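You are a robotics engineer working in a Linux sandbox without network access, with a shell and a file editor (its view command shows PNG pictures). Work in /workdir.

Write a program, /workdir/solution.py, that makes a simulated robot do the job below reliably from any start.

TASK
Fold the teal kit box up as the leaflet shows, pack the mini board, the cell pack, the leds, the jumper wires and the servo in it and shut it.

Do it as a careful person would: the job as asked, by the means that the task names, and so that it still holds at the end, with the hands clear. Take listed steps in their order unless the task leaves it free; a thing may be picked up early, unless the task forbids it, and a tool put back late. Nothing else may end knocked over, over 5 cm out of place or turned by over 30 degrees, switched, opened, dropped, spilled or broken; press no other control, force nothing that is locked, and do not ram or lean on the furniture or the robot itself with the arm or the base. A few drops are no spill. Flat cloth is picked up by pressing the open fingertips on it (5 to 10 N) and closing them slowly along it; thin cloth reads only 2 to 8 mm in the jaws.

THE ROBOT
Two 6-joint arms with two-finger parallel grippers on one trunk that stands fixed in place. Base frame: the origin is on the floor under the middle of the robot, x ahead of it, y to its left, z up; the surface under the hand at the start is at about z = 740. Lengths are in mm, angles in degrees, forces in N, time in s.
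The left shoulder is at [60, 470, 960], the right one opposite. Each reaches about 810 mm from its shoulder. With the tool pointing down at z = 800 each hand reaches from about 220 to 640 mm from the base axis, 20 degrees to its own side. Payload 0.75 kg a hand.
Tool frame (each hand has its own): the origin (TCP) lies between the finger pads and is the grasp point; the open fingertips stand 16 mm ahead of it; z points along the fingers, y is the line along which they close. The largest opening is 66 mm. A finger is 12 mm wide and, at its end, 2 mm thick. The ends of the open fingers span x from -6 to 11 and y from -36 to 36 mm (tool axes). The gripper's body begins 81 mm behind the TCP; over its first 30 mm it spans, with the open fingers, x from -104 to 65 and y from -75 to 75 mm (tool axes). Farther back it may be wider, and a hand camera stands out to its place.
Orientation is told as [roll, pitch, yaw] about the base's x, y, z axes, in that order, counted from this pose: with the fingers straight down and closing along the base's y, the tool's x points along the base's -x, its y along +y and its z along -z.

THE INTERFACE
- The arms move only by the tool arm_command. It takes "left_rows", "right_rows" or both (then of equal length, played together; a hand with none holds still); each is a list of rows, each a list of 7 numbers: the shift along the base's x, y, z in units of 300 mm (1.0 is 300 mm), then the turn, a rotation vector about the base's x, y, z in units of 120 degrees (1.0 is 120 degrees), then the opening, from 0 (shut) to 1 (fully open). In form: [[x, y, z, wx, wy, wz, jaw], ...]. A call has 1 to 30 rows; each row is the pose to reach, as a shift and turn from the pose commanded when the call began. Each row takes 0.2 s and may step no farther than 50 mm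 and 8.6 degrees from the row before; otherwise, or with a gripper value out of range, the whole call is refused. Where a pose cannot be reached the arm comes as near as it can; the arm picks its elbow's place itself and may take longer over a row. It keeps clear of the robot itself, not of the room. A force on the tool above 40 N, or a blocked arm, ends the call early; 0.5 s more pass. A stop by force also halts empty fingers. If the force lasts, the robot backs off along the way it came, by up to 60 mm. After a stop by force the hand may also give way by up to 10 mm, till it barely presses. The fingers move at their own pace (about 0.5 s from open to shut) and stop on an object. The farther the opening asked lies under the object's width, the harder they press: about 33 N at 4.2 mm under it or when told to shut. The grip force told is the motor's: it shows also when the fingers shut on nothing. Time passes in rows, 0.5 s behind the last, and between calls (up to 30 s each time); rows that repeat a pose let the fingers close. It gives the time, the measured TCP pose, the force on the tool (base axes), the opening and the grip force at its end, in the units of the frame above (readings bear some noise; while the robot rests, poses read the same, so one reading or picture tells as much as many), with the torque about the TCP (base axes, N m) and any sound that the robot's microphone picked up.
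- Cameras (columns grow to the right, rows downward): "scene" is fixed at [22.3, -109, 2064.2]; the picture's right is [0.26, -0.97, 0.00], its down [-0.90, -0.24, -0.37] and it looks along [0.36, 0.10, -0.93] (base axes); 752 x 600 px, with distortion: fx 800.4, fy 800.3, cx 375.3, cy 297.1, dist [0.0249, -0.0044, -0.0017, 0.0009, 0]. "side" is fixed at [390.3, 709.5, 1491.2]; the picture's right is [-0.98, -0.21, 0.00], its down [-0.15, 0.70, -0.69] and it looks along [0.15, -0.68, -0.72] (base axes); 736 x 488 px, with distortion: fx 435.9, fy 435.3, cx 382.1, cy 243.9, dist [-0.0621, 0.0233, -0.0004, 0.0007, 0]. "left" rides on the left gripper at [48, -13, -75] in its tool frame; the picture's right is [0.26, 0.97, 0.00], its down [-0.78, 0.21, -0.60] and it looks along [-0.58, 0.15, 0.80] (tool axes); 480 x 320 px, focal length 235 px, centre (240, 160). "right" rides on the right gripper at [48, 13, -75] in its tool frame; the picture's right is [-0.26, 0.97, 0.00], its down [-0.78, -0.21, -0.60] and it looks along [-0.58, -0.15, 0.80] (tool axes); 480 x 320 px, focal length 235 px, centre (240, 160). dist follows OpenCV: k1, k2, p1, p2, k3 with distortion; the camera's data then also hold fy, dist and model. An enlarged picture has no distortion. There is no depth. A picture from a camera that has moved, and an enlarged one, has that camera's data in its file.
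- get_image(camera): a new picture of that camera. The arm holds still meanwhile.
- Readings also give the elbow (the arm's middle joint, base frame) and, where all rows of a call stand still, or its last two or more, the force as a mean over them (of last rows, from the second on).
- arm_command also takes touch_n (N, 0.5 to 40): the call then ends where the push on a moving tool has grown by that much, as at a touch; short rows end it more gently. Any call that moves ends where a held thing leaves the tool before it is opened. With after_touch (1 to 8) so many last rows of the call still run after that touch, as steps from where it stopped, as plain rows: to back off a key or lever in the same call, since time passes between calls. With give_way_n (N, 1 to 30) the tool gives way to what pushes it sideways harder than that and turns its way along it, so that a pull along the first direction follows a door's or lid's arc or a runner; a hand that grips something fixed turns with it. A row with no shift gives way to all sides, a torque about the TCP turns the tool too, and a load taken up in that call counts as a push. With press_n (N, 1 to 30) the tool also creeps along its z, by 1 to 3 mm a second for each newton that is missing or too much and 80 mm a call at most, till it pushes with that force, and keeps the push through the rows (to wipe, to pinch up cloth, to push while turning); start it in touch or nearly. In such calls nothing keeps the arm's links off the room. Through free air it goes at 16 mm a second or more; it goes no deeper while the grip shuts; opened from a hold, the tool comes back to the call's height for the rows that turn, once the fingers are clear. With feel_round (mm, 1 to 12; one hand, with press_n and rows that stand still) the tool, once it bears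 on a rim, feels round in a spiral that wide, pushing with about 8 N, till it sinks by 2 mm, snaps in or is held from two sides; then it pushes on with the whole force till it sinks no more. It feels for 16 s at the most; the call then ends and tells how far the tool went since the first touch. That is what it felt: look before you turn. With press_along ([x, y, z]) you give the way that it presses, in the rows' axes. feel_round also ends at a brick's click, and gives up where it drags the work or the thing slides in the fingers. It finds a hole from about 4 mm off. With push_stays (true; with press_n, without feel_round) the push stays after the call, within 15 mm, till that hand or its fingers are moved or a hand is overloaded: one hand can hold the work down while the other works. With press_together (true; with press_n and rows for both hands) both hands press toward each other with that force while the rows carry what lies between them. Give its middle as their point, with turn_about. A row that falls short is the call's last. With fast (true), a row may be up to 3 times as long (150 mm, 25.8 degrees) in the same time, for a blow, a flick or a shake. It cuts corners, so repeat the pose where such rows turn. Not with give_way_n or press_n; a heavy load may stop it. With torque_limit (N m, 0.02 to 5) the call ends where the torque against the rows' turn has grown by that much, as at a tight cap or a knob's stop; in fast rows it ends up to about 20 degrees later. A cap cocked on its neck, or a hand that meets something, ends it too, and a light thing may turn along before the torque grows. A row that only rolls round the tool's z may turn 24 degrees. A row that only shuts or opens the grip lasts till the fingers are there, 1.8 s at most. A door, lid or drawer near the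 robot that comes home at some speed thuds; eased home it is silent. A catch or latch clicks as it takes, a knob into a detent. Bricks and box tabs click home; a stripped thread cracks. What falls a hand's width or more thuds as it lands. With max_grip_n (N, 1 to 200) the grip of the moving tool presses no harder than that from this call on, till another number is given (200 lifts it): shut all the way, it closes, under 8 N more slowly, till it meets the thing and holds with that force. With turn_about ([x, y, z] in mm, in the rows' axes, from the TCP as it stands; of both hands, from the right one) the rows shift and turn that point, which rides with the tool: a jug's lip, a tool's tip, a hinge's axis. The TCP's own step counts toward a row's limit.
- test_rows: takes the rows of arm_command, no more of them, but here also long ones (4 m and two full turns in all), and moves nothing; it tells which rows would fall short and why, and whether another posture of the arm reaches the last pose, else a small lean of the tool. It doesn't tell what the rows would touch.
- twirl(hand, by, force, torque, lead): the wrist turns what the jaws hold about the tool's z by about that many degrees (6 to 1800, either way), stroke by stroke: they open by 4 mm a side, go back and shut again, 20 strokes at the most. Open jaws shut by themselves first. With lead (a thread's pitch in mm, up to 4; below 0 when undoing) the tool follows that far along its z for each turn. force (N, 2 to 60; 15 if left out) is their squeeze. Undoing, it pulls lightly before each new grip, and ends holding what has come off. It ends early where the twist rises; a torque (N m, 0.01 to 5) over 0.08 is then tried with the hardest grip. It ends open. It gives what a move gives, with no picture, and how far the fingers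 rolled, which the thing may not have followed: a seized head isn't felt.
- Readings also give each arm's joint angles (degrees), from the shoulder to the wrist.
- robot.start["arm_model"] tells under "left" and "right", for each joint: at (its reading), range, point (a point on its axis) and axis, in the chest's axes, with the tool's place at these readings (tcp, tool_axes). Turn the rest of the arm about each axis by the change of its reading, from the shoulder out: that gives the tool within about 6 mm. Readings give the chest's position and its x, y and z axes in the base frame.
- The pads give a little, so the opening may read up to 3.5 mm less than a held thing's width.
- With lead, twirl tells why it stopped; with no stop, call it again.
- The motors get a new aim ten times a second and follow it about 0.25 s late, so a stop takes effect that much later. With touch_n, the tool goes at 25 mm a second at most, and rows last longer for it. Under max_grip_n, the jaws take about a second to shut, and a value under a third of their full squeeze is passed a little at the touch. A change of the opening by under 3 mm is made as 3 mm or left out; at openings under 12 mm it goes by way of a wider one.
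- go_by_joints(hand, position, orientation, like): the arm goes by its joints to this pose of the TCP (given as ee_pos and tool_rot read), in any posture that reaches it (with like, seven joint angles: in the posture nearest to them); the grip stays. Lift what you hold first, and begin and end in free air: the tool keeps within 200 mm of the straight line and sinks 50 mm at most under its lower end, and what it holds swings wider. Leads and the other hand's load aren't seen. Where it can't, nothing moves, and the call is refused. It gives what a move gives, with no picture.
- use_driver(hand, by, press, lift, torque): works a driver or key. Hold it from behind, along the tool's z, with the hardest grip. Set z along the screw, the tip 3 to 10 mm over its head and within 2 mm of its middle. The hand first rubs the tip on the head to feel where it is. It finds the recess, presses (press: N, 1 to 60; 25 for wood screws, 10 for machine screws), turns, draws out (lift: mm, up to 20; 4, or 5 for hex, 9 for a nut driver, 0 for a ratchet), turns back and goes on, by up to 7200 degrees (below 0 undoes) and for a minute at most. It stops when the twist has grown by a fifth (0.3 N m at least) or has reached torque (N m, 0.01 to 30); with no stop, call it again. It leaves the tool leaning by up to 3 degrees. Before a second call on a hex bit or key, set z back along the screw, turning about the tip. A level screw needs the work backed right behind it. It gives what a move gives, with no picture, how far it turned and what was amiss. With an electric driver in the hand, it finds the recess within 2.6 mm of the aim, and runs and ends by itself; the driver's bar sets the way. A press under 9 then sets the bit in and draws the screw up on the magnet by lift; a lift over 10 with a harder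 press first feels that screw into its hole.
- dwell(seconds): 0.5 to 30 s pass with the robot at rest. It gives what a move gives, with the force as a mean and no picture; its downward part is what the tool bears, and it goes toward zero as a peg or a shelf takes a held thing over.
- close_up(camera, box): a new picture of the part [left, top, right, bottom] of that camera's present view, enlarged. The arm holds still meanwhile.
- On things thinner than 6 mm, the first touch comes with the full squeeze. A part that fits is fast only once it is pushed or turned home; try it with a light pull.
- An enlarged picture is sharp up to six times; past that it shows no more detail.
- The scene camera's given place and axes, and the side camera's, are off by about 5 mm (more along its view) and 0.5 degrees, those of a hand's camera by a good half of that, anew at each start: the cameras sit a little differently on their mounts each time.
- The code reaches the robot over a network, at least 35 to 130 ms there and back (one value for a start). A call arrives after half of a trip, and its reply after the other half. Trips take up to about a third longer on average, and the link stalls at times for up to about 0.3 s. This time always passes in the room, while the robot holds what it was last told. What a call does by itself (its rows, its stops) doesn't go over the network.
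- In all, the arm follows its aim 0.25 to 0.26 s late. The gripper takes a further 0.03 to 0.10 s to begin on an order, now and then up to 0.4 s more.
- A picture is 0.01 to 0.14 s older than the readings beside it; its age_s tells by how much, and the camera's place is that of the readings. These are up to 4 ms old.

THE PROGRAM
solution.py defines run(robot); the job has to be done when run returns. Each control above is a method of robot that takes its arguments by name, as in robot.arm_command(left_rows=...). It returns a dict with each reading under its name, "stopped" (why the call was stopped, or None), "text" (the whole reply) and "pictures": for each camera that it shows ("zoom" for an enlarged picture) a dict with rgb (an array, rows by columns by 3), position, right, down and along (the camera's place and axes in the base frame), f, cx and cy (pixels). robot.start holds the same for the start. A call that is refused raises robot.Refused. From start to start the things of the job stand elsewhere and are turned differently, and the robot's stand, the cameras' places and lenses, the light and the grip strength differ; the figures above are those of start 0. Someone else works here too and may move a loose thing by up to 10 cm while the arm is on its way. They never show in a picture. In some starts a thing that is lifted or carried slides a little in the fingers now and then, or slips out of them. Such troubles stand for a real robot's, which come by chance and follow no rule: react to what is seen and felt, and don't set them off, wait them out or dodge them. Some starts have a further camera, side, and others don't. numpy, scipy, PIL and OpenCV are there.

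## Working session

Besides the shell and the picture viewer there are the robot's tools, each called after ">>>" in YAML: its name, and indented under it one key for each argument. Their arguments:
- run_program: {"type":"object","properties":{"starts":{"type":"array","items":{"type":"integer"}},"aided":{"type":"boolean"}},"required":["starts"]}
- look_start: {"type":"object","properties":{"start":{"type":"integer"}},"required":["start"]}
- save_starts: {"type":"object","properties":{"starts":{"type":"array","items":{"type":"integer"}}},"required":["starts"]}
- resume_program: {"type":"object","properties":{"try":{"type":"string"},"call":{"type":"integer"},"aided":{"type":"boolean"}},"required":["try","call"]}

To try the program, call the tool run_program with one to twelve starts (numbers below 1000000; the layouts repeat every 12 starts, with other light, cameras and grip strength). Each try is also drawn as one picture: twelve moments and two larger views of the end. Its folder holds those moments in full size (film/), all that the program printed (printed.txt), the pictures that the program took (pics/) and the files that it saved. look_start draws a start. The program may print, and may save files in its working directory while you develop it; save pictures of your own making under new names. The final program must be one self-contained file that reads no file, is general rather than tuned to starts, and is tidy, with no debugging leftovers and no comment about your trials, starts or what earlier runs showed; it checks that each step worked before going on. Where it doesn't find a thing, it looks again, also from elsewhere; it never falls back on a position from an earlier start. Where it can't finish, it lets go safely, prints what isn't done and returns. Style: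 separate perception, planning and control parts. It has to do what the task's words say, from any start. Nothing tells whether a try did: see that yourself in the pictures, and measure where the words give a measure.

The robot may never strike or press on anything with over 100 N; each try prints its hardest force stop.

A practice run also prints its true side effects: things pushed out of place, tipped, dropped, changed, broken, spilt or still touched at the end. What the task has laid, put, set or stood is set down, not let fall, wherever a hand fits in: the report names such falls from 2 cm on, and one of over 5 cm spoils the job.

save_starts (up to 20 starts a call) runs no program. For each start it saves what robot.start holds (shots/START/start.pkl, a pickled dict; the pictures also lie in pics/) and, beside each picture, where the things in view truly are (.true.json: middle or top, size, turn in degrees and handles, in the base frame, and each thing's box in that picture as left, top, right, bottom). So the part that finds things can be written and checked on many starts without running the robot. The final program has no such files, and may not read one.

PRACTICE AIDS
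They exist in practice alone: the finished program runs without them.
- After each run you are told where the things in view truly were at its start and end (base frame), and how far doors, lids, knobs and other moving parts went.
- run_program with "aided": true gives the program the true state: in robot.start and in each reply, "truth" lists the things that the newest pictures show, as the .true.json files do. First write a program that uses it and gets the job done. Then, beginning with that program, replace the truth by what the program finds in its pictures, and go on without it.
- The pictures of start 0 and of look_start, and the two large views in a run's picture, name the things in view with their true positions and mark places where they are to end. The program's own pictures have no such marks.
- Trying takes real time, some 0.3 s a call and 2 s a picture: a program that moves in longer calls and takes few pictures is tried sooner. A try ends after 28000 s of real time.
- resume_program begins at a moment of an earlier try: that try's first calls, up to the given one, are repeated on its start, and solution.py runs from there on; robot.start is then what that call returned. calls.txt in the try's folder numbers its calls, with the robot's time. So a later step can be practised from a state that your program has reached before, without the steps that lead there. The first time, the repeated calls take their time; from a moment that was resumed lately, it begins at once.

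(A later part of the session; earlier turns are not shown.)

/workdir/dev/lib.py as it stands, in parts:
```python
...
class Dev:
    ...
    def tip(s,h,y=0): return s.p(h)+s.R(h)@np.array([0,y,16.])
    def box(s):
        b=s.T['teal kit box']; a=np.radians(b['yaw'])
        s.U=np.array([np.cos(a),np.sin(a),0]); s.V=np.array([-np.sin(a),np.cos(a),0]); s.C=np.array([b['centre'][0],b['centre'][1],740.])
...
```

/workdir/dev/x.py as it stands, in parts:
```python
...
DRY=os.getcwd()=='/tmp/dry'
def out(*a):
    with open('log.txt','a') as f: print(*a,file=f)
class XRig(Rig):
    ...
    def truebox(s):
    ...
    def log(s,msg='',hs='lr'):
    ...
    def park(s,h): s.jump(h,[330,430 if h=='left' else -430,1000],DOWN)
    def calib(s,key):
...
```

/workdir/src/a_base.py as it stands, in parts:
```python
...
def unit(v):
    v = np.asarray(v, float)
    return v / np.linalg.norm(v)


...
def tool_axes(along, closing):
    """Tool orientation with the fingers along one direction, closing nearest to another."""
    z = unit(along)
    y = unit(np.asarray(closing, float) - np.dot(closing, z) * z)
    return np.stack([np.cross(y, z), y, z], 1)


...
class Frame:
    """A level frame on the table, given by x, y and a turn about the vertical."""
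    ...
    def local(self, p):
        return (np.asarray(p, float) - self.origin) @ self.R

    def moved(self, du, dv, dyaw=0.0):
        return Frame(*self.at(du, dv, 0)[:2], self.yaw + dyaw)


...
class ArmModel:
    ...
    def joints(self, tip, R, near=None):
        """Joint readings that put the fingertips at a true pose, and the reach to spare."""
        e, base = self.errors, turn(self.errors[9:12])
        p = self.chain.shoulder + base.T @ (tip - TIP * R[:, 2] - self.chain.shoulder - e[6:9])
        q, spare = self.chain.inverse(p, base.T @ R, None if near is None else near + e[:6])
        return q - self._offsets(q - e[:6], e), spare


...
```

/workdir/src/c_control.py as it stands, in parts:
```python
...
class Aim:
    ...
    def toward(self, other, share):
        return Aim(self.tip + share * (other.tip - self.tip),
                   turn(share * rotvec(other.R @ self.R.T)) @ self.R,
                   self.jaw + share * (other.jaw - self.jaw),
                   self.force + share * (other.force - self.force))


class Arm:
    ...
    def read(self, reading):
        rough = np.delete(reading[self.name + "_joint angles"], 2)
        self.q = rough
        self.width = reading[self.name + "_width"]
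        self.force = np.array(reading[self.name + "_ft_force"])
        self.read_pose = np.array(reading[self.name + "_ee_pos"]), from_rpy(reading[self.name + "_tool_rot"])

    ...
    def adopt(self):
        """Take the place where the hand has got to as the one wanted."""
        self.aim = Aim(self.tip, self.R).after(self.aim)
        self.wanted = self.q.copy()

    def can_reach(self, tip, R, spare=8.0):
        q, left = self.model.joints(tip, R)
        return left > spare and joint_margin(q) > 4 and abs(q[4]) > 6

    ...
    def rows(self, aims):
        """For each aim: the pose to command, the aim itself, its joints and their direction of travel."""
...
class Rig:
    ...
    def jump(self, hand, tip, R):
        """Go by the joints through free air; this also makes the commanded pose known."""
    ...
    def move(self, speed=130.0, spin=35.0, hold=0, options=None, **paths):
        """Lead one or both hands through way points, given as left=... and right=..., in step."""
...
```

```bash
cd /workdir; cat src/b_see.py; cat dev/last.sh dev/mont.py; ls runs/021_start6 runs/021_start6/film runs/021_start6/pics | head -60; cat runs/021_start6/log.txt
```

```text
# ======================================================================== the kit box

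CARD = 3.0
HALF_OUTLINE = [(0, -201.5), (32, -201.5), (34, -204.5), (65, -204.5), (67, -201.5), (85.7, -201.5),
                (88.7, -139.6), (92.5, -139.6), (94, -137.5), (137, -137.5), (147.3, -119), (147.3, -78.4),
                (149.5, -78.4), (149.5, 78.4), (147.3, 78.4), (147.3, 119), (137, 137.5), (94, 137.5),
                (91.3, 139.6), (87.3, 139.6), (87.3, 146), (96, 148.5), (106, 154), (116, 165), (136.8, 201),
                (136.8, 266), (87.3, 286), (87.3, 292.5), (82, 292.5), (70.3, 342), (0, 342)]
OUTLINE = np.array(HALF_OUTLINE + [(-u, v) for u, v in HALF_OUTLINE[-2:0:-1]], float)


def along_outline(polygon, step=6.0):
    """Points along an anticlockwise polygon, clear of its corners, with their outward normals."""
    points, normals = [], []
    for a, b in zip(polygon, np.roll(polygon, -1, 0)):
        length = np.linalg.norm(b - a)
        if length >= 9:
            for s in np.linspace(3, length - 3, max(1, int(length / step))):
                points.append(a + (b - a) * s / length)
                normals.append(np.array([b[1] - a[1], a[0] - b[0]]) / length)
    return np.array(points), np.array(normals)


# ======================================================================== perception

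class View:
    """A picture with its camera."""

    def __init__(self, picture):
        self.rgb = picture["rgb"]
        self.place = np.array(picture["position"], float)
        self.axes = Rotation.from_matrix(np.array([picture[k] for k in ("right", "down", "along")]).T).as_matrix()
        self.focal = np.array([picture["f"], picture.get("fy", picture["f"])], float)
        self.centre = np.array([picture["cx"], picture["cy"]], float)
        self.dist = np.array(picture.get("dist", [0] * 5), float)
        smooth = cv2.GaussianBlur(self.rgb.astype(np.float32), (0, 0), 0.7)
        self.teal_level = smooth @ np.float32([-2, 1, 1])
        self.teal = self.teal_level / (smooth.sum(-1) + 30)

    def depth(self, points):
        return (np.asarray(points, float) - self.place) @ self.axes[:, 2]

    def project(self, points):
        d = (np.asarray(points, float) - self.place) @ self.axes
        z = np.maximum(d[..., 2], 1e-3)
        x, y, k = d[..., 0] / z, d[..., 1] / z, self.dist
        r = np.minimum(x * x + y * y, 2.5)
        g = 1 + r * (k[0] + r * (k[1] + r * k[4]))
        return np.stack([x * g + 2 * k[2] * x * y + k[3] * (r + 2 * x * x),
                         y * g + k[2] * (r + 2 * y * y) + 2 * k[3] * x * y], -1) * self.focal + self.centre

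    def on_level(self, pixels, z):
        """Where the pixels' rays meet a level plane."""
        K = np.array([[self.focal[0], 0, self.centre[0]], [0, self.focal[1], self.centre[1]], [0, 0, 1]])
        flat = cv2.undistortPoints(np.asarray(pixels, float).reshape(-1, 1, 2), K, self.dist)[:, 0]
        rays = np.c_[flat, np.ones(len(flat))] @ self.axes.T
        return self.place + rays * ((z - self.place[2]) / rays[:, 2:])


def sample(image, pixels):
    pixels = np.clip(pixels, -9999, 9999).astype(np.float32)
    return cv2.remap(image, pixels[..., 0], pixels[..., 1], cv2.INTER_LINEAR,
                     borderMode=cv2.BORDER_CONSTANT, borderValue=(np.nan,) * 4)


def find_rim(view, points, outward, reach):
    """Search up to reach pixels to either side of each point for a step from teal to bare table.

    Gives the indices of the points found, their pixels and the search directions.
    """
    at = view.project(points)
    tangent = view.project(points + np.cross(Z, outward)) - at
    normal = np.c_[tangent[:, 1], -tangent[:, 0]] / (np.linalg.norm(tangent, axis=1)[:, None] + 1e-9)
    normal *= np.sign(((view.project(points + outward) - at) * normal).sum(1))[:, None]
    steps = np.arange(-reach - 4, reach + 4.1, 0.5)
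    line = at[:, None] + normal[:, None] * steps[None, :, None]
    teal, level = sample(view.teal, line), sample(view.teal_level, line)
    score = np.nan_to_num(np.where((teal[:, :-16] > 0.2) & (teal[:, 16:] < -0.12), level[:, 6:-10] - level[:, 10:-6], 0))
    best = score.argmax(1)
    i = np.flatnonzero((score.max(1) > 15) & (best > 0) & (best < score.shape[1] - 1) & (view.depth(points) > 20))
    a, b, c = (score[i, best[i] + k] for k in (-1, 0, 1))
    offset = steps[8:-8][best[i]] + 0.25 * (a - c) / (a - 2 * b + c - 1e-6)
    return i, at[i] + normal[i] * offset[:, None], normal[i]


def robust_fit(residuals, x, spread, scale, centre=0.0, rounds=3):
    """Gauss-Newton with outliers weighed down and a prior of the given spread about centre."""
    prior = 1 / np.asarray(spread, float) ** 2
    for _ in range(rounds):
        r = residuals(x)
        J = np.array([(residuals(x + 1e-3 * e) - r) / 1e-3 for e in np.eye(len(x))]).T
        w = 1 / (1 + (r / scale) ** 2) / max(1.0, scale) ** 2
        H = J.T @ (J * w[:, None]) + np.diag(prior)
        x = x - np.linalg.solve(H, J.T @ (w * r) + prior * (x - centre))
    return x, residuals(x), np.sqrt(np.diag(np.linalg.inv(H)))


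def blank_rim(box):
    points, normals = along_outline(OUTLINE)
    return box.at(np.c_[points, np.full(len(points), CARD)]), box.dir(np.c_[normals, np.zeros(len(points))])


def calibrate_arm(model, shots, box):
    """Fit the arm's errors to hand pictures (view, joints, mount) of the flat blank; gives the inliers."""
    points, outward = blank_rim(box)

    def place(errors):
        for view, q, mount in shots:
            view.place, view.axes = model.camera(q, mount, errors)

    def residuals(errors):
        place(errors)
        return np.concatenate([((view.project(points[i]) - pixel) * normal).sum(1)
                               for (view, _, _), (i, pixel, normal) in zip(shots, found)])

    for reach in (45, 35, 24, 14, 8, 5, 4):
        place(model.errors)
        found = [find_rim(view, points, outward, reach) for view, _, _ in shots]
        model.errors, misses, _ = robust_fit(residuals, model.errors, model.SPREAD / 2, max(0.7, reach / 6), rounds=2)
    place(model.errors)
    return int((np.abs(misses) < 1.5).sum()), np.median(np.abs(misses))

R=$(ls -d /workdir/runs/* | tail -1); echo $R; sed 's/  */ /g;s/\[ /[/g;s/ \]/]/g' $R/log.txt
import sys,glob
from PIL import Image,ImageDraw
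# mont.py cols width files...
c=int(sys.argv[1]);w=int(sys.argv[2]);fs=sys.argv[3:]
ims=[Image.open(f).convert('RGB') for f in fs]
ims=[i.resize((w,int(i.height*w/i.width)),Image.LANCZOS) for i in ims]
h=max(i.height for i in ims);W=Image.new('RGB',(c*w,h*((len(ims)+c-1)//c)))
for k,i in enumerate(ims):
    i=i.point(lambda x:255*(x/255)**0.65)
    ImageDraw.Draw(i).text((3,3),fs[k].split('/')[-1],fill=(255,255,0));W.paste(i,(k%c*w,k//c*h))
W.save('/tmp/a.png')
runs/021_start6:
calls.txt
film
film.png
log.txt
pics
printed.txt
solution.py

runs/021_start6/film:
00_0s.png
01_8s.png
02_19s.png
03_25s.png
04_32s.png
05_37s.png
06_47s.png
07_55s.png
08_62s.png
09_69s.png
10_81s.png
11_83s.png

runs/021_start6/pics:
000_left.json
000_left.png
000_right.json
000_right.png
000_scene.json
000_scene.png
000_side.json
000_side.png
8 drag hold |L 1.0,199.8,4.8 e 1,-0,2 F -1,2,18 |R -2.6,-167.1,2.3 e -3,-2,-1 F -5,-7,19 | box 1,0,2 y0 t0  
9 dragged |L 5.9,166.7,4.6 e 4,7,-0 F -5,8,15 |R -7.1,-205.5,2.7 e -1,2,0 F 3,8,6 | box 2,-31,2 y-1 t0  
[459.  20. 740.] -7.7335980990228625
10 dragged |L -68.9,188.0,4.6 e 0,3,-0 F 8,0,6 |R -26.0,-185.4,2.6 e -1,-1,-0 F 6,3,6 | box -35,-9,2 y6 t0  
[423.3  16.3 740. ] -2.459043990104621
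11 dragged |L -32.7,196.9,4.8 e -0,1,0 F 9,-2,5 |R -9.4,-178.9,2.4 e -1,-0,-0 F 4,6,6 | box -6,-2,2 y1 t0  
[416.7  15.  740. ] -1.0479766460064828
[416.   14.7 740. ] -0.7029804227355815
17 hold |L 24.8,24.9,2.5 e -0,-0,-1 F 2,1,27 | box 1,-2,1 y-0 t0  
side lean 8
20 touch [-158.5  -48.4   -1.6] |R -125.6,-48.7,2.1 e -2,-3,2 F -3,-9,14 | box 0,-0,1 y-0 t0  
22 push [-147.3  -47.    -2.2] |R -114.4,-47.4,1.5 e 5,-1,-1 F -12,-6,3 | box 0,-0,1 y-0 t0  
23 pass1 |R -99.3,-48.8,39.5 e -1,-1,-2 F -11,-3,-0 | box 0,-0,1 y1 t0 LS=41 
24 free |R -123.1,-46.1,34.2 e -1,-1,-1 F 3,7,-3 | box 0,-0,1 y1 t0 LS=16 
25 low |R -123.7,-48.4,7.4 e -3,-3,-2 F -1,-1,2 | box -0,0,1 y0 t0 LS=16 
26 pass2 |R -48.8,-46.0,43.0 e 1,-1,-1 F -8,-5,2 | box 1,0,1 y0 t0 LS=118 
27 free |R -86.1,-46.8,85.2 e -1,-2,-5 F -1,-1,-3 | box 1,0,1 y0 t0 LS=59 
33 hold |R -25.1,-25.4,1.5 e -0,-0,-2 F 0,-1,23 | box -1,0,1 y0 t0 LS=59 
side lean 28
37 touch [158.4  45.7   0.8] |L 125.5,46.9,5.5 e 2,1,5 F -11,9,8 | box -0,-0,1 y0 t0 LS=59 
39 push [151.6  44.8   1.4] |L 118.7,46.0,6.2 e -2,-1,-1 F 11,-0,3 | box -0,-0,1 y0 t0 LS=59 
40 pass1 |L 102.4,53.9,35.2 e -0,8,-11 F 18,-5,-2 | box -4,3,1 y3 t0 LS=59 RS=31 
41 free |L 121.0,49.2,35.5 e -1,3,-1 F -10,6,3 | box -4,3,1 y3 t0 LS=59 RS=9 
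42 low |L 119.6,48.2,6.1 e -2,0,-5 F 10,-7,-3 | box -0,0,1 y0 t0 LS=59 RS=9 
43 pass2 |L 46.6,49.1,37.3 e -3,2,-8 F 10,-6,-3 | box -1,1,1 y0 t0 LS=59 RS=129 
44 free |L 85.7,48.0,83.1 e 1,3,-7 F -1,-0,-3 | box -1,1,1 y0 t0 LS=59 RS=64 
47 end |L -56.2,415.9,255.2 e -0,1,-0 F 5,-0,0 |R -107.3,-438.9,255.8 e 0,0,0 F 4,1,2 | box -0,-1,2 y-0 t0  
```

View /workdir/start0/pics/000_scene.png

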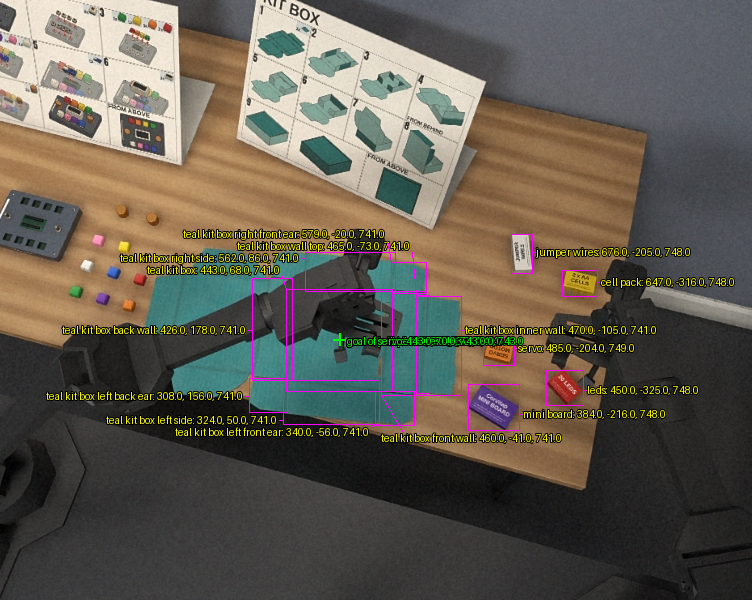

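```bash
cd /workdir; cat runs/022_start6/log.txt; cat runs/022_start6/solution.py; cat runs/023_start6/log.txt
```

```text
8 drag hold |L 1.2,200.3,4.4 e 1,0,2 F -1,1,19 |R -2.7,-166.7,2.1 e -3,-2,-1 F -5,-6,18 | box 0,0,2 y0 t0  
9 dragged |L 7.5,167.9,4.2 e 5,8,-0 F -5,8,14 |R -5.9,-204.6,2.3 e -0,2,0 F 4,8,4 | box 3,-30,2 y-1 t0  
[460.  21. 740.] -7.7335980990228625
10 dragged |L -88.9,184.2,4.4 e 1,3,0 F 8,-0,5 |R -27.1,-186.8,2.3 e -0,-1,0 F 6,4,7 | box -41,-11,2 y7 t0  
[418.   15.7 740. ] -0.7029804227355815
11 dragged |L -48.1,198.6,5.0 e 1,2,1 F 7,-1,5 |R -10.7,-177.8,2.1 e -1,-1,-0 F 6,4,9 | box -9,-1,2 y2 t0  
[408.7  15.3 740. ] 1.0544045035218386
[408.   15.3 740. ] 0.7029804227355815
17 hold |L 39.7,25.3,3.1 e -0,0,-0 F 0,1,24 | box 1,-1,1 y0 t0  
side lean 20
20 touch [-159.9  -42.4   -1.4] |R -127.0,-43.3,3.0 e -3,-2,3 F -5,-10,16 | box -0,0,1 y0 t0  
22 push [-147.2  -40.6   -1.2] |R -114.3,-41.5,3.2 e 1,0,0 F -15,-6,6 | box -0,-1,1 y0 t0  
23 pass1 |R -71.8,-53.9,44.0 e 26,-12,0 F -1,-1,-4 | box 1,-1,1 y0 t0 LS=0.9 
24 free |R -121.5,-41.8,35.9 e 0,-1,-0 F 3,6,-3 | box 1,-1,1 y0 t0 LS=0.9 
25 low |R -122.9,-42.5,9.7 e -2,-2,-1 F 0,0,2 | box 0,-0,1 y-0 t0 LS=0.9 
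26 pass2 |R -30.6,-51.7,17.9 e 7,-11,-11 F -6,-5,2 | box 0,-0,1 y-0 t0 LS=0.9 
27 pass2 |R -30.9,-51.9,7.7 e 3,-11,-14 F -4,-5,2 | box 0,-0,1 y-0 t0 LS=0.9 
28 pass2 |R -30.9,-50.6,4.8 e 1,-10,-9 F -8,-10,12 | box 0,-0,1 y-0 t0 LS=0.9 
29 pass2 |R -30.8,-51.0,4.0 e -0,-11,-4 F -9,-13,21 | box 0,-0,1 y-0 t0 LS=0.9 
30 press |R -30.7,-50.7,4.5 e -0,-10,-3 F -12,-15,26 | box 0,-0,1 y-0 t0 LS=0.9 
31 back |R -82.1,-41.3,45.3 e -1,-1,-1 F 5,6,-3 | box 0,-0,1 y-0 t0 LS=0.9 
32 free |R -81.8,-42.2,88.4 e -0,-1,-2 F -1,-1,-3 | box 0,-0,1 y-0 t0 LS=0.9 
38 hold |R -41.1,-24.1,1.2 e -1,1,-2 F -0,1,21 | box -1,-0,1 y-0 t0 LS=0.9 
side lean 24
42 touch [159.   39.6   1.4] |L 126.1,40.7,6.0 e 2,-0,5 F -12,11,8 | box -0,-0,1 y0 t0 LS=0.9 
44 push [149.4  39.2   0.9] |L 116.5,40.2,5.5 e -3,-1,0 F 5,1,0 | box -0,-0,1 y0 t0 LS=0.9 
45 pass1 |L 103.5,48.6,36.9 e 3,8,-9 F 17,-3,-1 | box -3,3,1 y3 t0 LS=0.8 RS=33 
46 free |L 119.8,44.9,34.0 e -2,4,-3 F -9,6,0 | box -3,3,1 y3 t0 LS=0.8 RS=10 
47 low |L 120.3,43.3,7.9 e -1,1,-3 F 9,-6,-2 | box -0,-0,1 y0 t0 LS=0.8 RS=10 
48 pass2 |L 45.3,44.7,31.8 e 8,4,3 F 7,1,13 | box -1,1,1 y0 t0 LS=0.8 RBE=-9 RFE=-9 RS=140 
49 pass2 |L 45.7,43.7,29.0 e 12,3,7 F 7,-0,19 | box -1,1,1 y0 t0 LS=0.8 RBE=-19 RFE=-19 RS=144 
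50 pass2 |L 44.8,42.5,25.7 e 13,1,11 F 5,2,23 | box -1,1,1 y0 t0 LS=0.8 RBE=-28 RFE=-28 RS=148 
51 pass2 |L 45.3,42.5,23.8 e 15,1,16 F -0,5,26 | box -1,1,1 y0 t0 LS=0.8 RBE=-39 RFE=-39 RS=150 
52 press |L 42.6,42.7,18.1 e 12,2,10 F 3,3,26 | box -1,1,1 y0 t0 LS=0.8 RBE=-74 RFE=-75 RS=160 
53 back |L 79.8,43.0,44.9 e -2,1,-1 F -7,5,1 | box -1,2,1 y2 t0 LS=0.8 RBE=-36 RFE=-36 RS=88 
54 free |L 80.5,43.5,86.9 e -1,1,-4 F 1,-0,-3 | box -1,2,1 y2 t0 LS=0.8 RBE=-36 RS=87 
57 end |L -42.1,415.2,255.1 e -0,1,0 F 5,0,1 |R -108.5,-438.1,254.9 e 0,0,0 F 5,0,2 | box -0,-1,2 y-0 t0  
import sys; sys.path.insert(0,'/workdir/dev')
from fold import *
@experiment
def run(d):
    d.calib(6); B=d.truebox()
    G=Frame(405,15,3)
    B=drag(d,B,[B.moved(0,-40),G,G])
    if DRY: B=d.box=G
    d.move(right=Aim(B.at(-130,-100,130)))
    B=side_wall(d,B,-1)
    release(d,'left');d.move(left=Aim(B.at(130,120,130)))
    B=side_wall(d,B,1)
    release(d,'right');d.park('left');d.park('right');d.log('end')
lu5 s8 N9 j66 touch -1.9 push [-147.1  -31.1   -2. ] rot [-0.7  0.   0.1] | [0.1 0.2 1.8] 0.9 | [0.3 0.1 6.5] 6.1 | [0.7 0.3 9.5] 8.7
lu5 s20 N9 j66 touch -0.9 push [-146.9  -31.    -0.4] rot [-0.1  0.   0.1] | [-0.1 -0.   2.3] 1.1 | [ 0.2 -0.8  6.5] 6.1 | [ 0.4 -0.2  9.7] 8.5
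lu5 s20 N5 j66 touch -0.7 push [-146.6  -31.2   -0.4] rot [-0.1  0.1  0.1] | [17.  -6.7  6. ] 0.7 | [21.8 -8.7 11.7] 0.7 | [22.1 -7.7 15.4] 0.7
lu12 s20 N9 j66 touch -0.5 push [-147.5  -31.    -1.1] rot [-0.3 -0.3  0. ] | [-0.3  0.3  1.7] 1.4 | [0.4 0.1 6.9] 6.8 | [0.3 0.2 9.4] 9.6
lu12 s20 N5 j66 touch -0.9 push [-147.1  -29.8   -0.1] rot [0.  0.  0.3] | [ 0.2 -0.   2.6] 3.1 | [ 0.1 -0.3  6.5] 7.3 | [0.3 0.1 9.3] 9.6
lu12 s30 N7 j66 touch 0.1 push [-147.4  -29.9   -1. ] rot [-0.2  0.2  0.1] | [24.1 -8.6  7.4] 0.0 | [ 29.  -10.9  14. ] 0.0 | [ 29.8 -10.3  17. ] 0.0
lu12 s8 N7 j66 touch -1.3 push [-146.8  -32.3   -1.2] rot [-0.5 -0.  -0. ] | [-0.3 -1.8  0.9] 0.0 | [ 31.4 -14.3  10.4] 0.0 | [ 31.8 -13.5  13.8] 0.0
lu12 s20 N7 j30 touch 0.2 push [-146.9  -29.1   -0.4] rot [ 0.1 -0.1  0.2] | [ 0.  -0.8  1.9] 2.3 | [ 0.8 -0.3  7.5] 7.0 | [ 1.3 -0.9  9.1] 9.3
lu20 s20 N7 j66 touch 0.0 push [-147.4  -27.1    0.1] rot [ 0.1 -0.2 -0.1] | [20.4 -7.8  6.3] 0.0 | [ 28.2 -10.7  12.5] 0.0 | [28.5 -9.7 17.2] 0.0
```

```bash
cd /workdir; cat > dev/fold.py <<'EOF'
from x import *
def lean(B,u,v,closing):
    """Tool axes with the hand leaning so many degrees toward +u and +v, closing along an azimuth."""
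    return tool_axes(-B.dir(np.tan(np.radians(u)),np.tan(np.radians(v)),1),B.dir(cos(closing),sin(closing),0))
def corner(R): return 5*abs(R[2,0])+2*abs(R[2,1])
def other(h): return 'left' if h=='right' else 'right'
def across(h): return 0 if h=='left' else 180
def side(h): return 1 if h=='left' else -1
def ang(d,n): return d.T.get('teal kit box '+n,{}).get('now',0)
def go(d,h,P,R,jaw=0,safe=130):
    """Up, across and down to P."""
    a=d.arms[h];z=max(TABLE+safe,P[2]);up=a.aim.tip.copy();up[2]=max(up[2],z)
    over=np.r_[P[:2],z]
    if up[2]>a.aim.tip[2]+1 or a.aim.force.any(): d.move(**{h:Aim(up,force=0)})
    try:
        r=a.rows([a.aim.toward(Aim(over,R,jaw,0),k) for k in np.linspace(0,1,20)])
        ok=np.abs(r[-1][2]-a.model.joints(over,R)[0]).max()<1 and min(abs(x[2][4]) for x in r)>8
    except Trouble: ok=False
    if not ok: d.jump(h,over,R)
    d.move(speed=200,spin=40,**{h:[Aim(over,R,jaw),Aim(P)]})
def hold(d,h,B,u,v,R,force=14,safe=130):
    go(d,h,B.at(u,v,14+corner(R)),R,0,safe)
    d.move(speed=30,**{h:[Aim(B.at(u,v,corner(R)+1.5)),Aim(force=-force*Z)]})
def release(d,h,up=100):
    a=d.arms[h];a.adopt();d.move(**{h:[Aim(force=0),Aim(a.tip-a.R[:,2]*up)]})
def drag(d,B,goal):
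    pts={'left':(0,200),'right':(0,-165)}
    for h,(u,v) in pts.items(): hold(d,h,B,u,v,lean(B,-8,12 if h=='left' else -15,0 if h=='left' else 180),7)
    B=d.truebox()
    for G in goal:
        loc={h:B.local(d.arms[h].tip) for h in pts}
        for h in pts: d.arms[h].adopt()
        path={h:[] for h in pts}
        for h in pts:
            T=G.at(loc[h]);f=unit(T-d.arms[h].tip)*3.5-7*Z
            path[h]=[Aim(force=f),Aim(T)]
        d.move(speed=60,**path);B=d.truebox()
    for h in pts: d.arms[h].adopt()
    d.move(**{h:[Aim(force=0),Aim(d.arms[h].tip+40*Z)] for h in pts});B=d.truebox();out('dragged',B.origin,B.yaw)
    return B
def lift_edge(d,h,E,inw,width,R,N,peak,stiff,press=16,safe=80):
    """Friction-lift of a flat flap by its edge E. Gives True if the finger kept its hold."""
    a=d.arms[h];o=other(h)
    off=R[:,1]*np.sign(R[:,1]@inw)*33+Z*corner(R)
    go(d,h,E-inw*7+Z*10+off,R,66,safe)
    d.move(speed=30,**{h:[Aim(E-inw*7-Z*1+off,force=-3*Z),Aim(E-Z*1+off,force=inw*5-3*Z)]});a.adopt()
    d.move(**{h:Aim(force=inw*N-3*Z),o:Aim(force=-inw*N*.7-press*Z)});p=a.tip
    def arc(t):
        ft=min(t,20)*stiff
        return Aim(p+inw*width*(1-cos(t))+Z*width*sin(t),force=inw*(N*cos(t)+ft*sin(t))+Z*(-N*sin(t)+ft*cos(t)))
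    step=230/width;ok=True;t=f'lift {d.box.local(p-off)}'
    for ts in np.split(np.arange(step,peak+1,step),[3]):
        d.move(**{h:[arc(t) for t in ts]});e=(a.tip-a.aim.tip)@inw;t+=f' e{e:.0f}'
        if e>9: ok=False;break
    d.log(t,h[0]);high=a.tip[2]-off[2]-TABLE
    d.move(**{h:[Aim(a.aim.tip-inw*8,force=0),Aim(E-inw*5+Z*max(20,high*.8)+off)],o:Aim(force=-14*Z)})
    return ok
def sweep_over(d,h,H,inw,width,R,top,k,start=24):
    """Take a raised flap with hinge point H over to the angle top and come back."""
    a=d.arms[h];o=other(h);y=R[:,1]*np.sign(R[:,1]@inw)
    d.move(**{h:Aim(H-inw*(width+4.5)+Z*4.5+y*33+Z*corner(R))})
    def at(t,f):
        low=np.interp(t,[20,90,120],[14,16,12]);jaw=np.interp(t,[50,100,140],[66,40,30])
        F=inw*f*(1 if t<90 else sin(t))+Z*f*(.3*cos(t) if t<90 else cos(t))
        P=H-inw*(1.5+width*cos(t))+Z*(width*sin(t)-low) if t<=90 else H-inw*(1.5*sin(t)+(width-low)*cos(t))+Z*((width-low)*sin(t)-1.5*cos(t))
        return Aim(P+y*jaw/2+Z*corner(R),jaw=jaw,force=F),Aim(force=-inw*(F@inw)*.7-14*Z)
    def sweep(ts,fs):
        p=[at(t,f) for t,f in zip(ts,fs)];d.move(**{h:[x[0] for x in p],o:[x[1] for x in p]})
    need=lambda t:np.minimum(k*(.44*t+8),(t-20)*.1)
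    ts=np.linspace(start,top,17);sweep(ts,need(ts));d.log('over',h[0])
    ts=np.linspace(top-8,70,9);sweep(ts,np.maximum(0,(ts-90)*.1))
    d.move(**{h:Aim(a.aim.tip+Z*45),o:Aim(force=-10*Z)});d.log('free',h[0])
def side_wall(d,B,s,top=165):
    """s=-1 near wall (right hand), s=+1 far wall (left hand)."""
    h='left' if s>0 else 'right';o=other(h);a=d.arms[h];v=40*s
    hold(d,o,B,-40*s,-25*s,lean(B,-8*s,-22*s,across(o)),16);B=d.truebox()
    for sl in range(12,50,2):
        R=lean(B,6*s,sl*s,across(h))
        if a.can_reach(B.at(124*s,v,0),R,22) and a.can_reach(B.at(124*s,v,60),R,5) and a.can_reach(B.at(40*s,v,45),R,12): break
    out('side lean',sl)
    for n in range(5):
        if lift_edge(d,h,B.at(149.5*s,v,0),B.dir(-s,0,0),58,R,9,44,.27): break
        B=d.truebox()
    d.log('rest',h[0]);B=d.truebox()
    sweep_over(d,h,B.at(91.5*s,v,1.5),B.dir(-s,0,0),58,R,top,.1)
    return d.truebox()
def ear(d,B,s,f,wall=78):
    """s: side, f=-1 front (right hand), +1 back (left hand)."""
    h='left' if f>0 else 'right';a=d.arms[h];hh=28;r=42
    for sl in range(8,50,2):
        R=lean(B,4*s,sl*f,across(h))
        if all(a.can_reach(B.at(s*u,f*v,z),R,10) for u,v,z in[(160,125,hh),(160,125,80),(85,30,hh),(95,35,80)]): break
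    y=R[:,1]*np.sign(R[:,1]@B.dir(s,0,0));H=B.at(s*(91.5+hh*cos(wall)),f*78.3,hh)
    def at(t,gap,force=0):
        e=B.dir(-s*sin(t),f*cos(t),0);n=B.dir(-s*cos(t),-f*sin(t),0)
        return Aim(H+e*r-n*gap+y*34,force=n*force)
    go(d,h,at(-5,22).tip,R,66,80);d.log(f'ear lean {sl}',h[0])
    d.move(speed=80,**{h:[at(t,10,1.5) for t in range(0,91,15)]});d.log('90',h[0])
    d.move(speed=80,**{h:[at(t,8,2) for t in(105,120)]});d.log('120',h[0])
    P=H+B.dir(0,-f*34,0)
    d.move(speed=40,**{h:[Aim(P+B.dir(-s*10,0,0),jaw=44,force=0),Aim(P+B.dir(-s*4,0,0),jaw=12)]},hold=2);d.log('pinch',h[0])
    d.move(speed=80,**{h:[Aim(P+B.dir(-s*12,0,0),jaw=50),Aim(P+B.dir(-s*12,f*8,52))]});d.log('off',h[0])
EOF
cat > solution.py <<'EOF'
import sys; sys.path.insert(0,'/workdir/dev')
from fold import *
@experiment
def run(d):
    d.calib(6); B=d.truebox()
    G=Frame(405,15,3)
    B=drag(d,B,[B.moved(0,-40),G,G])
    if DRY: B=d.box=G
    d.move(right=Aim(B.at(-130,-100,130)))
    B=side_wall(d,B,-1)
    release(d,'left');d.move(left=Aim(B.at(130,120,130)))
    B=side_wall(d,B,1)
    release(d,'right');d.park('left');d.park('right');d.log('sides done')
    for f in(1,-1):
        h='left' if f>0 else 'right';o=other(h);B=d.truebox()
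        hold(d,o,B,0,-f*35,lean(B,0,-f*25,across(o)),14);d.log('hold')
        for s in(-1,1): ear(d,d.truebox(),s,f)
        d.park(h);release(d,o);d.park(o);d.log('ears done')
EOF
python3 dev/dry.py 6; cat /tmp/dry/log.txt
```

```text
dry ok
dragged [460.2  51.  740. ] -6.802625442282889
side lean 12
lift [-149.5  -40.    -1. ] e-0 e-0 rplat=32
rest 
over rplat=35 hands=11
free hands=11
side lean 20
lift [149.5  40.   -1. ] e-0 e-0 llim=6
rest 
over llim=8 hands=24
free hands=24
sides done 
hold 
ear lean 8 lplat=8
90 lplat=18
120 
pinch hands=22
off hands=22
ear lean 8 hands=6
90 
120 
pinch hands=22
off hands=22
ears done 
hold 
ear lean 8 rplat=18
90 rplat=28
120 
pinch hands=22
off hands=22
ear lean 38 rlim=4 rleaf=-6 hands=14
90 rleaf=10
120 
pinch 
off 
ears done 
```

```bash
cd /workdir; python3 - <<'EOF'
s=open('dev/fold.py').read()
i=s.index('def ear(')
s=s[:i]+'''def ear(d,B,s,f,wall=78):
    """s: side, f=-1 front (right hand), +1 back (left hand)."""
    h='left' if f>0 else 'right';a=d.arms[h];hh=28;r=42
    for sl in range(14,50,2):
        R=lean(B,-2*s,sl*f,across(h))
        if all(a.can_reach(B.at(s*u,f*v,z),R,10) for u,v,z in[(135,125,hh),(135,125,70),(85,30,hh),(90,45,70)]): break
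    y=R[:,1]*np.sign(R[:,1]@B.dir(s,0,0));H=B.at(s*(91.5+hh*cos(wall)),f*78.3,hh)
    def at(t,gap,force=0):
        e=B.dir(-s*sin(t),f*cos(t),0);n=B.dir(-s*cos(t),-f*sin(t),0);jaw=np.interp(t,[0,30,70],[14,30,66])
        return Aim(H+e*r-n*gap+y*(jaw/2+1),jaw=jaw,force=n*force)
    go(d,h,at(-5,28).tip,R,14,70);d.log(f'ear lean {sl}',h[0])
    d.move(speed=80,**{h:[at(t,10,1.5) for t in range(0,91,15)]});d.log('90',h[0])
    d.move(speed=80,**{h:[at(t,8,2) for t in(105,120)]});d.log('120',h[0])
    P=H+B.dir(0,-f*34,0)
    d.move(speed=40,**{h:[Aim(P+B.dir(-s*10,0,0),jaw=44,force=0),Aim(P+B.dir(-s*4,0,0),jaw=12)]},hold=2);d.log('pinch',h[0])
    d.move(speed=80,**{h:[Aim(P+B.dir(-s*12,0,0),jaw=50),Aim(P+B.dir(-s*12,f*8,46)),Aim(P+B.dir(-s*12,f*70,50))]});d.log('off',h[0])
'''
s=s.replace("hold(d,o,B,-40*s,-25*s,lean(B,-8*s,-22*s,across(o)),16)","hold(d,o,B,-48*s,-32*s,lean(B,-8*s,-25*s,across(o)),16)")
open('dev/fold.py','w').write(s)
EOF
sed -i 's/lean(B,0,-f\*25,across(o))/lean(B,0,-f*30,across(o))/; s/0,-f\*35,/0,-f*40,/' solution.py
python3 dev/dry.py 6; cat /tmp/dry/log.txt
```

```text
dry ok
dragged [460.2  51.  740. ] -6.802625442282889
side lean 12
lift [-149.5  -40.    -1. ] e-0 e-0 rplat=32
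rest 
over rplat=35 hands=27
free hands=28
side lean 20
lift [149.5  40.   -1. ] e-0 e-0 llim=6
rest 
over llim=8
free 
sides done 
hold 
ear lean 14 lplat=31
90 
120 hands=35
pinch hands=33
off hands=31
ear lean 14 
90 
120 hands=35
pinch hands=33
off hands=31
ears done 
hold 
ear lean 14 
90 
120 hands=35
pinch hands=33
off hands=31
ear lean 14 
90 
120 hands=35
pinch rlim=6 hands=33
off hands=31
ears done 
```

>>> run_program:
  starts: [6]
  aided: true

```text
start 6: the program ran to its end; ended at 117 s after 70 calls; force stops 1, the hardest at 40 N; side effects: kit box is still touched; kit box left back ear is still touched; picture: runs/024_start6/film.png
truly, at the start (base frame, mm): teal kit box middle [460.0, 51.0, 741.0], turned -7.0 degrees; mini board middle [296.0, -380.0, 748.0], turned -113.0 degrees; teal kit box inside top [460.0, 53.0, 743.0], turned -7.0 degrees; cell pack middle [621.0, -249.0, 748.0], turned -58.0 degrees; leds middle [452.0, -369.0, 748.0], turned 60.0 degrees; jumper wires middle [614.0, -359.0, 748.0], turned -109.0 degrees; servo middle [320.0, -274.0, 749.0], turned 125.0 degrees; teal kit box left side middle [340.0, 65.0, 741.0], turned to 0.0 degrees (shut 90.0, open 0.0); teal kit box left front ear middle [328.0, -42.0, 741.0], turned to -0.0 degrees (shut 90.0, open 0.0); teal kit box left back ear middle [353.0, 172.0, 741.0], turned to 0.0 degrees (shut 90.0, open 0.0); teal kit box front wall middle [447.0, -59.0, 741.0], turned to -0.0 degrees (shut 90.0, open 0.0); teal kit box wall top middle [443.0, -91.0, 741.0], turned to -0.0 degrees (shut 90.0, open 0.0); teal kit box inner wall middle [440.0, -123.0, 741.0], turned to -0.0 degrees (shut 90.0, open 0.0); teal kit box back wall middle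 [473.0, 161.0, 741.0], turned to -0.0 degrees (shut 90.0, open 0.0); teal kit box left lid wing middle [377.0, 282.0, 741.0], turned to 0.0 degrees (shut 90.0, open 0.0); teal kit box right side middle [580.0, 37.0, 741.0], turned to -0.0 degrees (shut 90.0, open 0.0)
truly, at the end (base frame, mm): teal kit box middle [431.0, 12.0, 746.0], turned 4.0 degrees; mini board middle [296.0, -380.0, 748.0], turned -113.0 degrees; teal kit box inside top [430.0, 14.0, 748.0], turned 4.0 degrees; cell pack middle [621.0, -249.0, 748.0], turned -58.0 degrees; leds middle [452.0, -369.0, 748.0], turned 60.0 degrees; jumper wires middle [614.0, -359.0, 748.0], turned -109.0 degrees; servo middle [320.0, -274.0, 749.0], turned 125.0 degrees; teal kit box left back ear middle [357.0, 111.0, 771.0], turned to 23.3 degrees (shut 90.0, open 0.0); teal kit box front wall middle [438.0, -98.0, 741.0], turned to 3.2 degrees (shut 90.0, open 0.0); teal kit box left side middle [354.0, 6.0, 771.0], turned to 120.0 degrees (shut 90.0, open 0.0); teal kit box wall top middle [440.0, -130.0, 742.0], turned to -0.1 degrees (shut 90.0, open 0.0); teal kit box left front ear middle [353.0, -101.0, 770.0], turned to -18.4 degrees (shut 90.0, open 0.0); teal kit box back wall middle [423.0, 122.0, 746.0], turned to -12.2 degrees (shut 90.0, open 0.0); teal kit box left lid wing middle [307.0, 223.0, 742.0], turned to 0.3 degrees (shut 90.0, open 0.0); teal kit box inner wall middle [442.0, -162.0, 742.0], turned to 0.1 degrees (shut 90.0, open 0.0); teal kit box right side middle [551.0, 20.0, 746.0], turned to 0.4 degrees (shut 90.0, open 0.0)
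truly, parts that move: teal kit box left side turns from 90 (shut) to 0 (open) degrees: 0 at the start, 0 to 147.9 on the way, 120 at the end; teal kit box left front ear turns from 90 (shut) to 0 (open) degrees: -0 at the start, -27.3 to 0.1 on the way, -18.4 at the end; teal kit box left back ear turns from 90 (shut) to 0 (open) degrees: 0 at the start, -27.3 to 23.4 on the way, 23.3 at the end; teal kit box front wall turns from 90 (shut) to 0 (open) degrees: -0 at the start, -0 to 3.2 on the way, 3.2 at the end; teal kit box wall top turns from 90 (shut) to 0 (open) degrees: -0 at the start, -0.1 to -0 on the way, -0.1 at the end; teal kit box inner wall turns from 90 (shut) to 0 (open) degrees: -0 at the start, -0 to 0.1 on the way, 0.1 at the end; teal kit box back wall turns from 90 (shut) to 0 (open) degrees: -0 at the start, -12.2 to 0.2 on the way, -12.2 at the end; teal kit box left lid wing turns from 90 (shut) to 0 (open) degrees: 0 at the start, 0 to 0.3 on the way, 0.3 at the end
```

```bash
cd /workdir; sh dev/last.sh
```

```text
/workdir/runs/024_start6
dragged [409.3 15.3 740.] 1.0544045035218386
side lean 12
19 lift [-147.1 -45.8 -1.7] e1 e-2 |R -100.0,-49.7,39.0 e -2,-3,-4 F -12,-2,-0 | box 1,-2,1 y1 t0 LS=39 
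20 rest |R -122.5,-39.9,29.3 e -1,1,-3 F 1,1,1 | box 1,-2,1 y1 t0 LS=14 
22 over |R -37.8,-42.4,25.5 e -5,-2,8 F -16,-16,27 | box 1,-0,1 y0 t0 LBE=-27 LFE=-27 LS=148 
24 free |R -85.9,-42.6,85.9 e -1,-2,-4 F -0,-1,-4 | box 1,-0,1 y0 t0 LBE=-19 LFE=-19 LS=76 
side lean 26
33 lift [150.1 40.5 0.9] e27 |L 89.3,25.4,10.0 e -27,-16,-8 F 10,-7,-3 | box -1,3,1 y1 t0 LFE=-19 LS=76 
39 lift [152.3 41.6 1.6] e30 |L 88.6,26.4,9.9 e -30,-17,-9 F 10,-7,-3 | box -0,0,1 y-0 t0 LFE=-19 LS=76 
45 lift [150.5 40. 1.7] e26 |L 90.5,26.9,9.9 e -26,-15,-9 F 9,-7,-4 | box -0,0,1 y1 t0 LFE=-18 LS=76 
51 lift [149.8 41.6 0.6] e24 |L 91.8,30.4,10.8 e -24,-13,-7 F 9,-7,-3 | box -1,2,1 y1 t0 LFE=-18 LS=76 
57 lift [150.1 43.1 0.9] e26 |L 90.2,31.7,9.8 e -26,-14,-8 F 9,-7,-4 | box -1,1,1 y0 t0 LFE=-18 LS=76 
58 rest |L 122.1,43.9,18.3 e -1,3,-7 F 4,-3,-4 | box 0,0,1 y-0 t0 LBE=-18 LFE=-18 LS=76 
60 over |L 19.8,45.8,7.1 e -13,4,-11 F 1,3,12 | box 0,0,1 y-0 t0 LBE=-18 LFE=-18 LS=76 RS=0.4 
62 free |L 84.6,43.5,85.0 e -1,1,-5 F 1,-0,-2 | box 0,0,1 y-0 t0 LBE=-18 LFE=-18 LS=76 RS=0.4 
65 sides done |L -41.9,414.1,255.6 e -0,1,0 F 4,-2,1 |R -122.9,-437.4,254.9 e 0,0,0 F 4,-0,1 | box 0,0,1 y-0 t0 
67 hold |L -45.9,414.2,255.6 e -1,1,0 F 3,-1,0 |R -1.0,-38.7,5.6 e -1,1,2 F -5,-5,23 | box 2,3,1 y1 t0 LBE=-18 LFE=-18 LS=76 RS=0.4 
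68 ear lean 14 |L -139.1,117.8,27.9 e -2,-0,-0 F 0,-1,2 | box 0,0,1 y0 t0 LBE=-18 LFE=-18 LS=76 RS=0.4 
69 90 |L -95.4,99.1,24.2 e -6,10,-5 F -10,19,9 | box 9,-6,5 y-2 t3 BW=-10 FW=2.8 LBE=23 LFE=-18 LS=116 RS=0.4 
ERR ows.items()}, options or {})
 ~~~~~~~~~~^^^^^^^^^^^^^^^^^^^^^^^^^^^^^^^^^^^^^^^^^^^^^^^^^^^^^^^^^^^^^^^^^^
 File "/workdir/dev/x.py", line 58, in _send
 super()._send(rows,options)
 ~~~~~~~~~~~~~^^^^^^^^^^^^^^
 File "/workdir/src/c_control.py", line 162, in _send
 raise Trouble(reply["stopped"] or "out of reach")
x.Trouble: stopped in row 2 (left hand): the force on the tool passed its limit at 40 N (the readings are from after the stop); the commanded pose is now the measured one
```

```bash
cd /workdir
cat > solution.py <<'EOF'
import sys; sys.path.insert(0,'/workdir/dev')
from fold import *
@experiment
def run(d):
    d.calib(6); B=d.truebox()
    G=Frame(405,15,3)
    B=drag(d,B,[B.moved(0,-40),G,G])
    if DRY: B=d.box=G
    s=1;h='left';o='right';a=d.left
    d.park('left');d.park('right');d.log('parked')
    hold(d,o,B,-48,-32,lean(B,-8,-25,180),16)
    for lu,sl,N,down,st in[(6,26,9,3,1),(6,26,9,0,1),(6,26,9,0,0),(6,26,6,0,1),(6,26,12,1,1),(2,20,9,1,1),(2,20,6,1,1),(2,20,12,3,1),(12,32,9,1,1),(0,16,9,1,1),(6,26,9,3,0)]:
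        B=d.truebox();inw=B.dir(-1,0,0);R=lean(B,lu,sl,0)
        off=R[:,1]*np.sign(R[:,1]@inw)*33+Z*corner(R);E=B.at(149.5,45,0)
        if not a.can_reach(E+off-inw*7,R): out('no reach');continue
        go(d,h,E-inw*7+Z*10+off,R,66,40)
        d.move(speed=30,**{h:Aim(E-inw*7-Z*1+off,force=-3*Z)});t=f'lu{lu} s{sl} N{N} d{down} st{st} touch {B.local(a.tip-off)[2]:.1f}'
        d.move(speed=30,**{h:Aim(E-Z*1+off,force=inw*5-down*Z)});a.adopt();t+=f' in {B.local(a.tip-off)}'
        d.move(**{h:Aim(force=inw*N-down*Z),o:Aim(force=-inw*N*.7-16*Z)});t+=f' push {B.local(a.tip-off)} F{a.force@B.R}'
        p=a.tip
        for ts in[(0,0),(1,2),(3,4),(8,12)] if st else [(4,8,12)]:
            d.move(**{h:[Aim(p+inw*58*(1-cos(k))+Z*58*sin(k),force=inw*(N*cos(k)+.27*k*sin(k))+Z*(-N*sin(k)+.27*k*cos(k))) for k in ts]})
            t+=f" | {(a.tip-p)@B.R} {ang(d,'right side'):.1f}"
        out(t)
        d.move(**{h:[Aim(a.aim.tip-inw*8,force=0),Aim(E+Z*25+off),Aim(E+inw*12+Z*12+off),Aim(E+inw*12-Z*2+off),Aim(E+inw*12+Z*22+off)],o:Aim(force=-14*Z)})
EOF
python3 dev/dry.py 6; cut -c1-60 /tmp/dry/log.txt
```

```text
dry ok
dragged [460.2  51.  740. ] -6.802625442282889
parked 
lu6 s26 N9 d3 st1 touch -1.0 in [149.5  45.   -1. ] push [14
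lu6 s26 N9 d0 st1 touch -1.0 in [149.5  45.   -1. ] push [14
lu6 s26 N9 d0 st0 touch -1.0 in [149.5  45.   -1. ] push [14
lu6 s26 N6 d0 st1 touch -1.0 in [149.5  45.   -1. ] push [14
lu6 s26 N12 d1 st1 touch -1.0 in [149.5  45.   -1. ] push [1
lu2 s20 N9 d1 st1 touch -1.0 in [149.5  45.   -1. ] push [14
lu2 s20 N6 d1 st1 touch -1.0 in [149.5  45.   -1. ] push [14
lu2 s20 N12 d3 st1 touch -1.0 in [149.5  45.   -1. ] push [1
lu12 s32 N9 d1 st1 touch -1.0 in [149.5  45.   -1. ] push [1
lu0 s16 N9 d1 st1 touch -1.0 in [149.5  45.   -1. ] push [14
lu6 s26 N9 d3 st0 touch -1.0 in [149.5  45.   -1. ] push [14
```

>>> run_program:
  starts: [6]
  aided: true

```text
start 6: the program ran to its end; ended at 146 s after 117 calls; force stops 0; side effects: kit box is still touched; picture: runs/025_start6/film.png
truly, at the start (base frame, mm): teal kit box middle [460.0, 51.0, 741.0], turned -7.0 degrees; mini board middle [296.0, -380.0, 748.0], turned -113.0 degrees; teal kit box inside top [460.0, 53.0, 743.0], turned -7.0 degrees; cell pack middle [621.0, -249.0, 748.0], turned -58.0 degrees; leds middle [452.0, -369.0, 748.0], turned 60.0 degrees; jumper wires middle [614.0, -359.0, 748.0], turned -109.0 degrees; servo middle [320.0, -274.0, 749.0], turned 125.0 degrees; teal kit box left side middle [340.0, 65.0, 741.0], turned to 0.0 degrees (shut 90.0, open 0.0); teal kit box left front ear middle [328.0, -42.0, 741.0], turned to -0.0 degrees (shut 90.0, open 0.0); teal kit box left back ear middle [353.0, 172.0, 741.0], turned to 0.0 degrees (shut 90.0, open 0.0); teal kit box front wall middle [447.0, -59.0, 741.0], turned to -0.0 degrees (shut 90.0, open 0.0); teal kit box wall top middle [443.0, -91.0, 741.0], turned to -0.0 degrees (shut 90.0, open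 0.0); teal kit box inner wall middle [440.0, -123.0, 741.0], turned to -0.0 degrees (shut 90.0, open 0.0); teal kit box back wall middle [473.0, 161.0, 741.0], turned to -0.0 degrees (shut 90.0, open 0.0); teal kit box left lid wing middle [377.0, 282.0, 741.0], turned to 0.0 degrees (shut 90.0, open 0.0); teal kit box right side middle [580.0, 37.0, 741.0], turned to -0.0 degrees (shut 90.0, open 0.0)
truly, at the end (base frame, mm): teal kit box middle [402.0, 22.0, 741.0], turned 7.0 degrees; mini board middle [296.0, -380.0, 748.0], turned -113.0 degrees; teal kit box inside top [402.0, 24.0, 743.0], turned 7.0 degrees; cell pack middle [621.0, -249.0, 748.0], turned -58.0 degrees; leds middle [452.0, -369.0, 748.0], turned 60.0 degrees; jumper wires middle [614.0, -359.0, 748.0], turned -109.0 degrees; servo middle [320.0, -274.0, 749.0], turned 125.0 degrees; teal kit box right back ear middle [508.0, 144.0, 742.0], turned to 0.3 degrees (shut 90.0, open 0.0); teal kit box right side middle [522.0, 37.0, 741.0], turned to -0.0 degrees (shut 90.0, open 0.0); teal kit box left side middle [283.0, 7.0, 742.0], turned to 0.1 degrees (shut 90.0, open 0.0); teal kit box front wall middle [416.0, -88.0, 742.0], turned to 0.1 degrees (shut 90.0, open 0.0); teal kit box left front ear middle [296.0, -100.0, 742.0], turned to 0.0 degrees (shut 90.0, open 0.0); teal kit box wall top middle [420.0, -120.0, 742.0], turned to -0.1 degrees (shut 90.0, open 0.0); teal kit box back wall middle [388.0, 132.0, 742.0], turned to 0.0 degrees (shut 90.0, open 0.0); teal kit box inner wall middle [424.0, -152.0, 742.0], turned to 0.1 degrees (shut 90.0, open 0.0); teal kit box left back ear middle [269.0, 114.0, 742.0], turned to 0.1 degrees (shut 90.0, open 0.0)
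truly, parts that move: teal kit box left side turns from 90 (shut) to 0 (open) degrees: 0 at the start, 0 to 0.1 on the way, 0.1 at the end; teal kit box left front ear turns from 90 (shut) to 0 (open) degrees: -0 at the start, -0 to -0 on the way, 0 at the end; teal kit box left back ear turns from 90 (shut) to 0 (open) degrees: 0 at the start, 0 to 0.1 on the way, 0.1 at the end; teal kit box front wall turns from 90 (shut) to 0 (open) degrees: -0 at the start, -0 to 0.1 on the way, 0.1 at the end; teal kit box wall top turns from 90 (shut) to 0 (open) degrees: -0 at the start, -0.1 to -0 on the way, -0.1 at the end; teal kit box inner wall turns from 90 (shut) to 0 (open) degrees: -0 at the start, -0 to 0.1 on the way, 0.1 at the end; teal kit box back wall turns from 90 (shut) to 0 (open) degrees: -0 at the start, -0 to 0.1 on the way, 0 at the end; teal kit box left lid wing turns from 90 (shut) to 0 (open) degrees: 0 at the start, 0 to 0.2 on the way, 0.2 at the end
```

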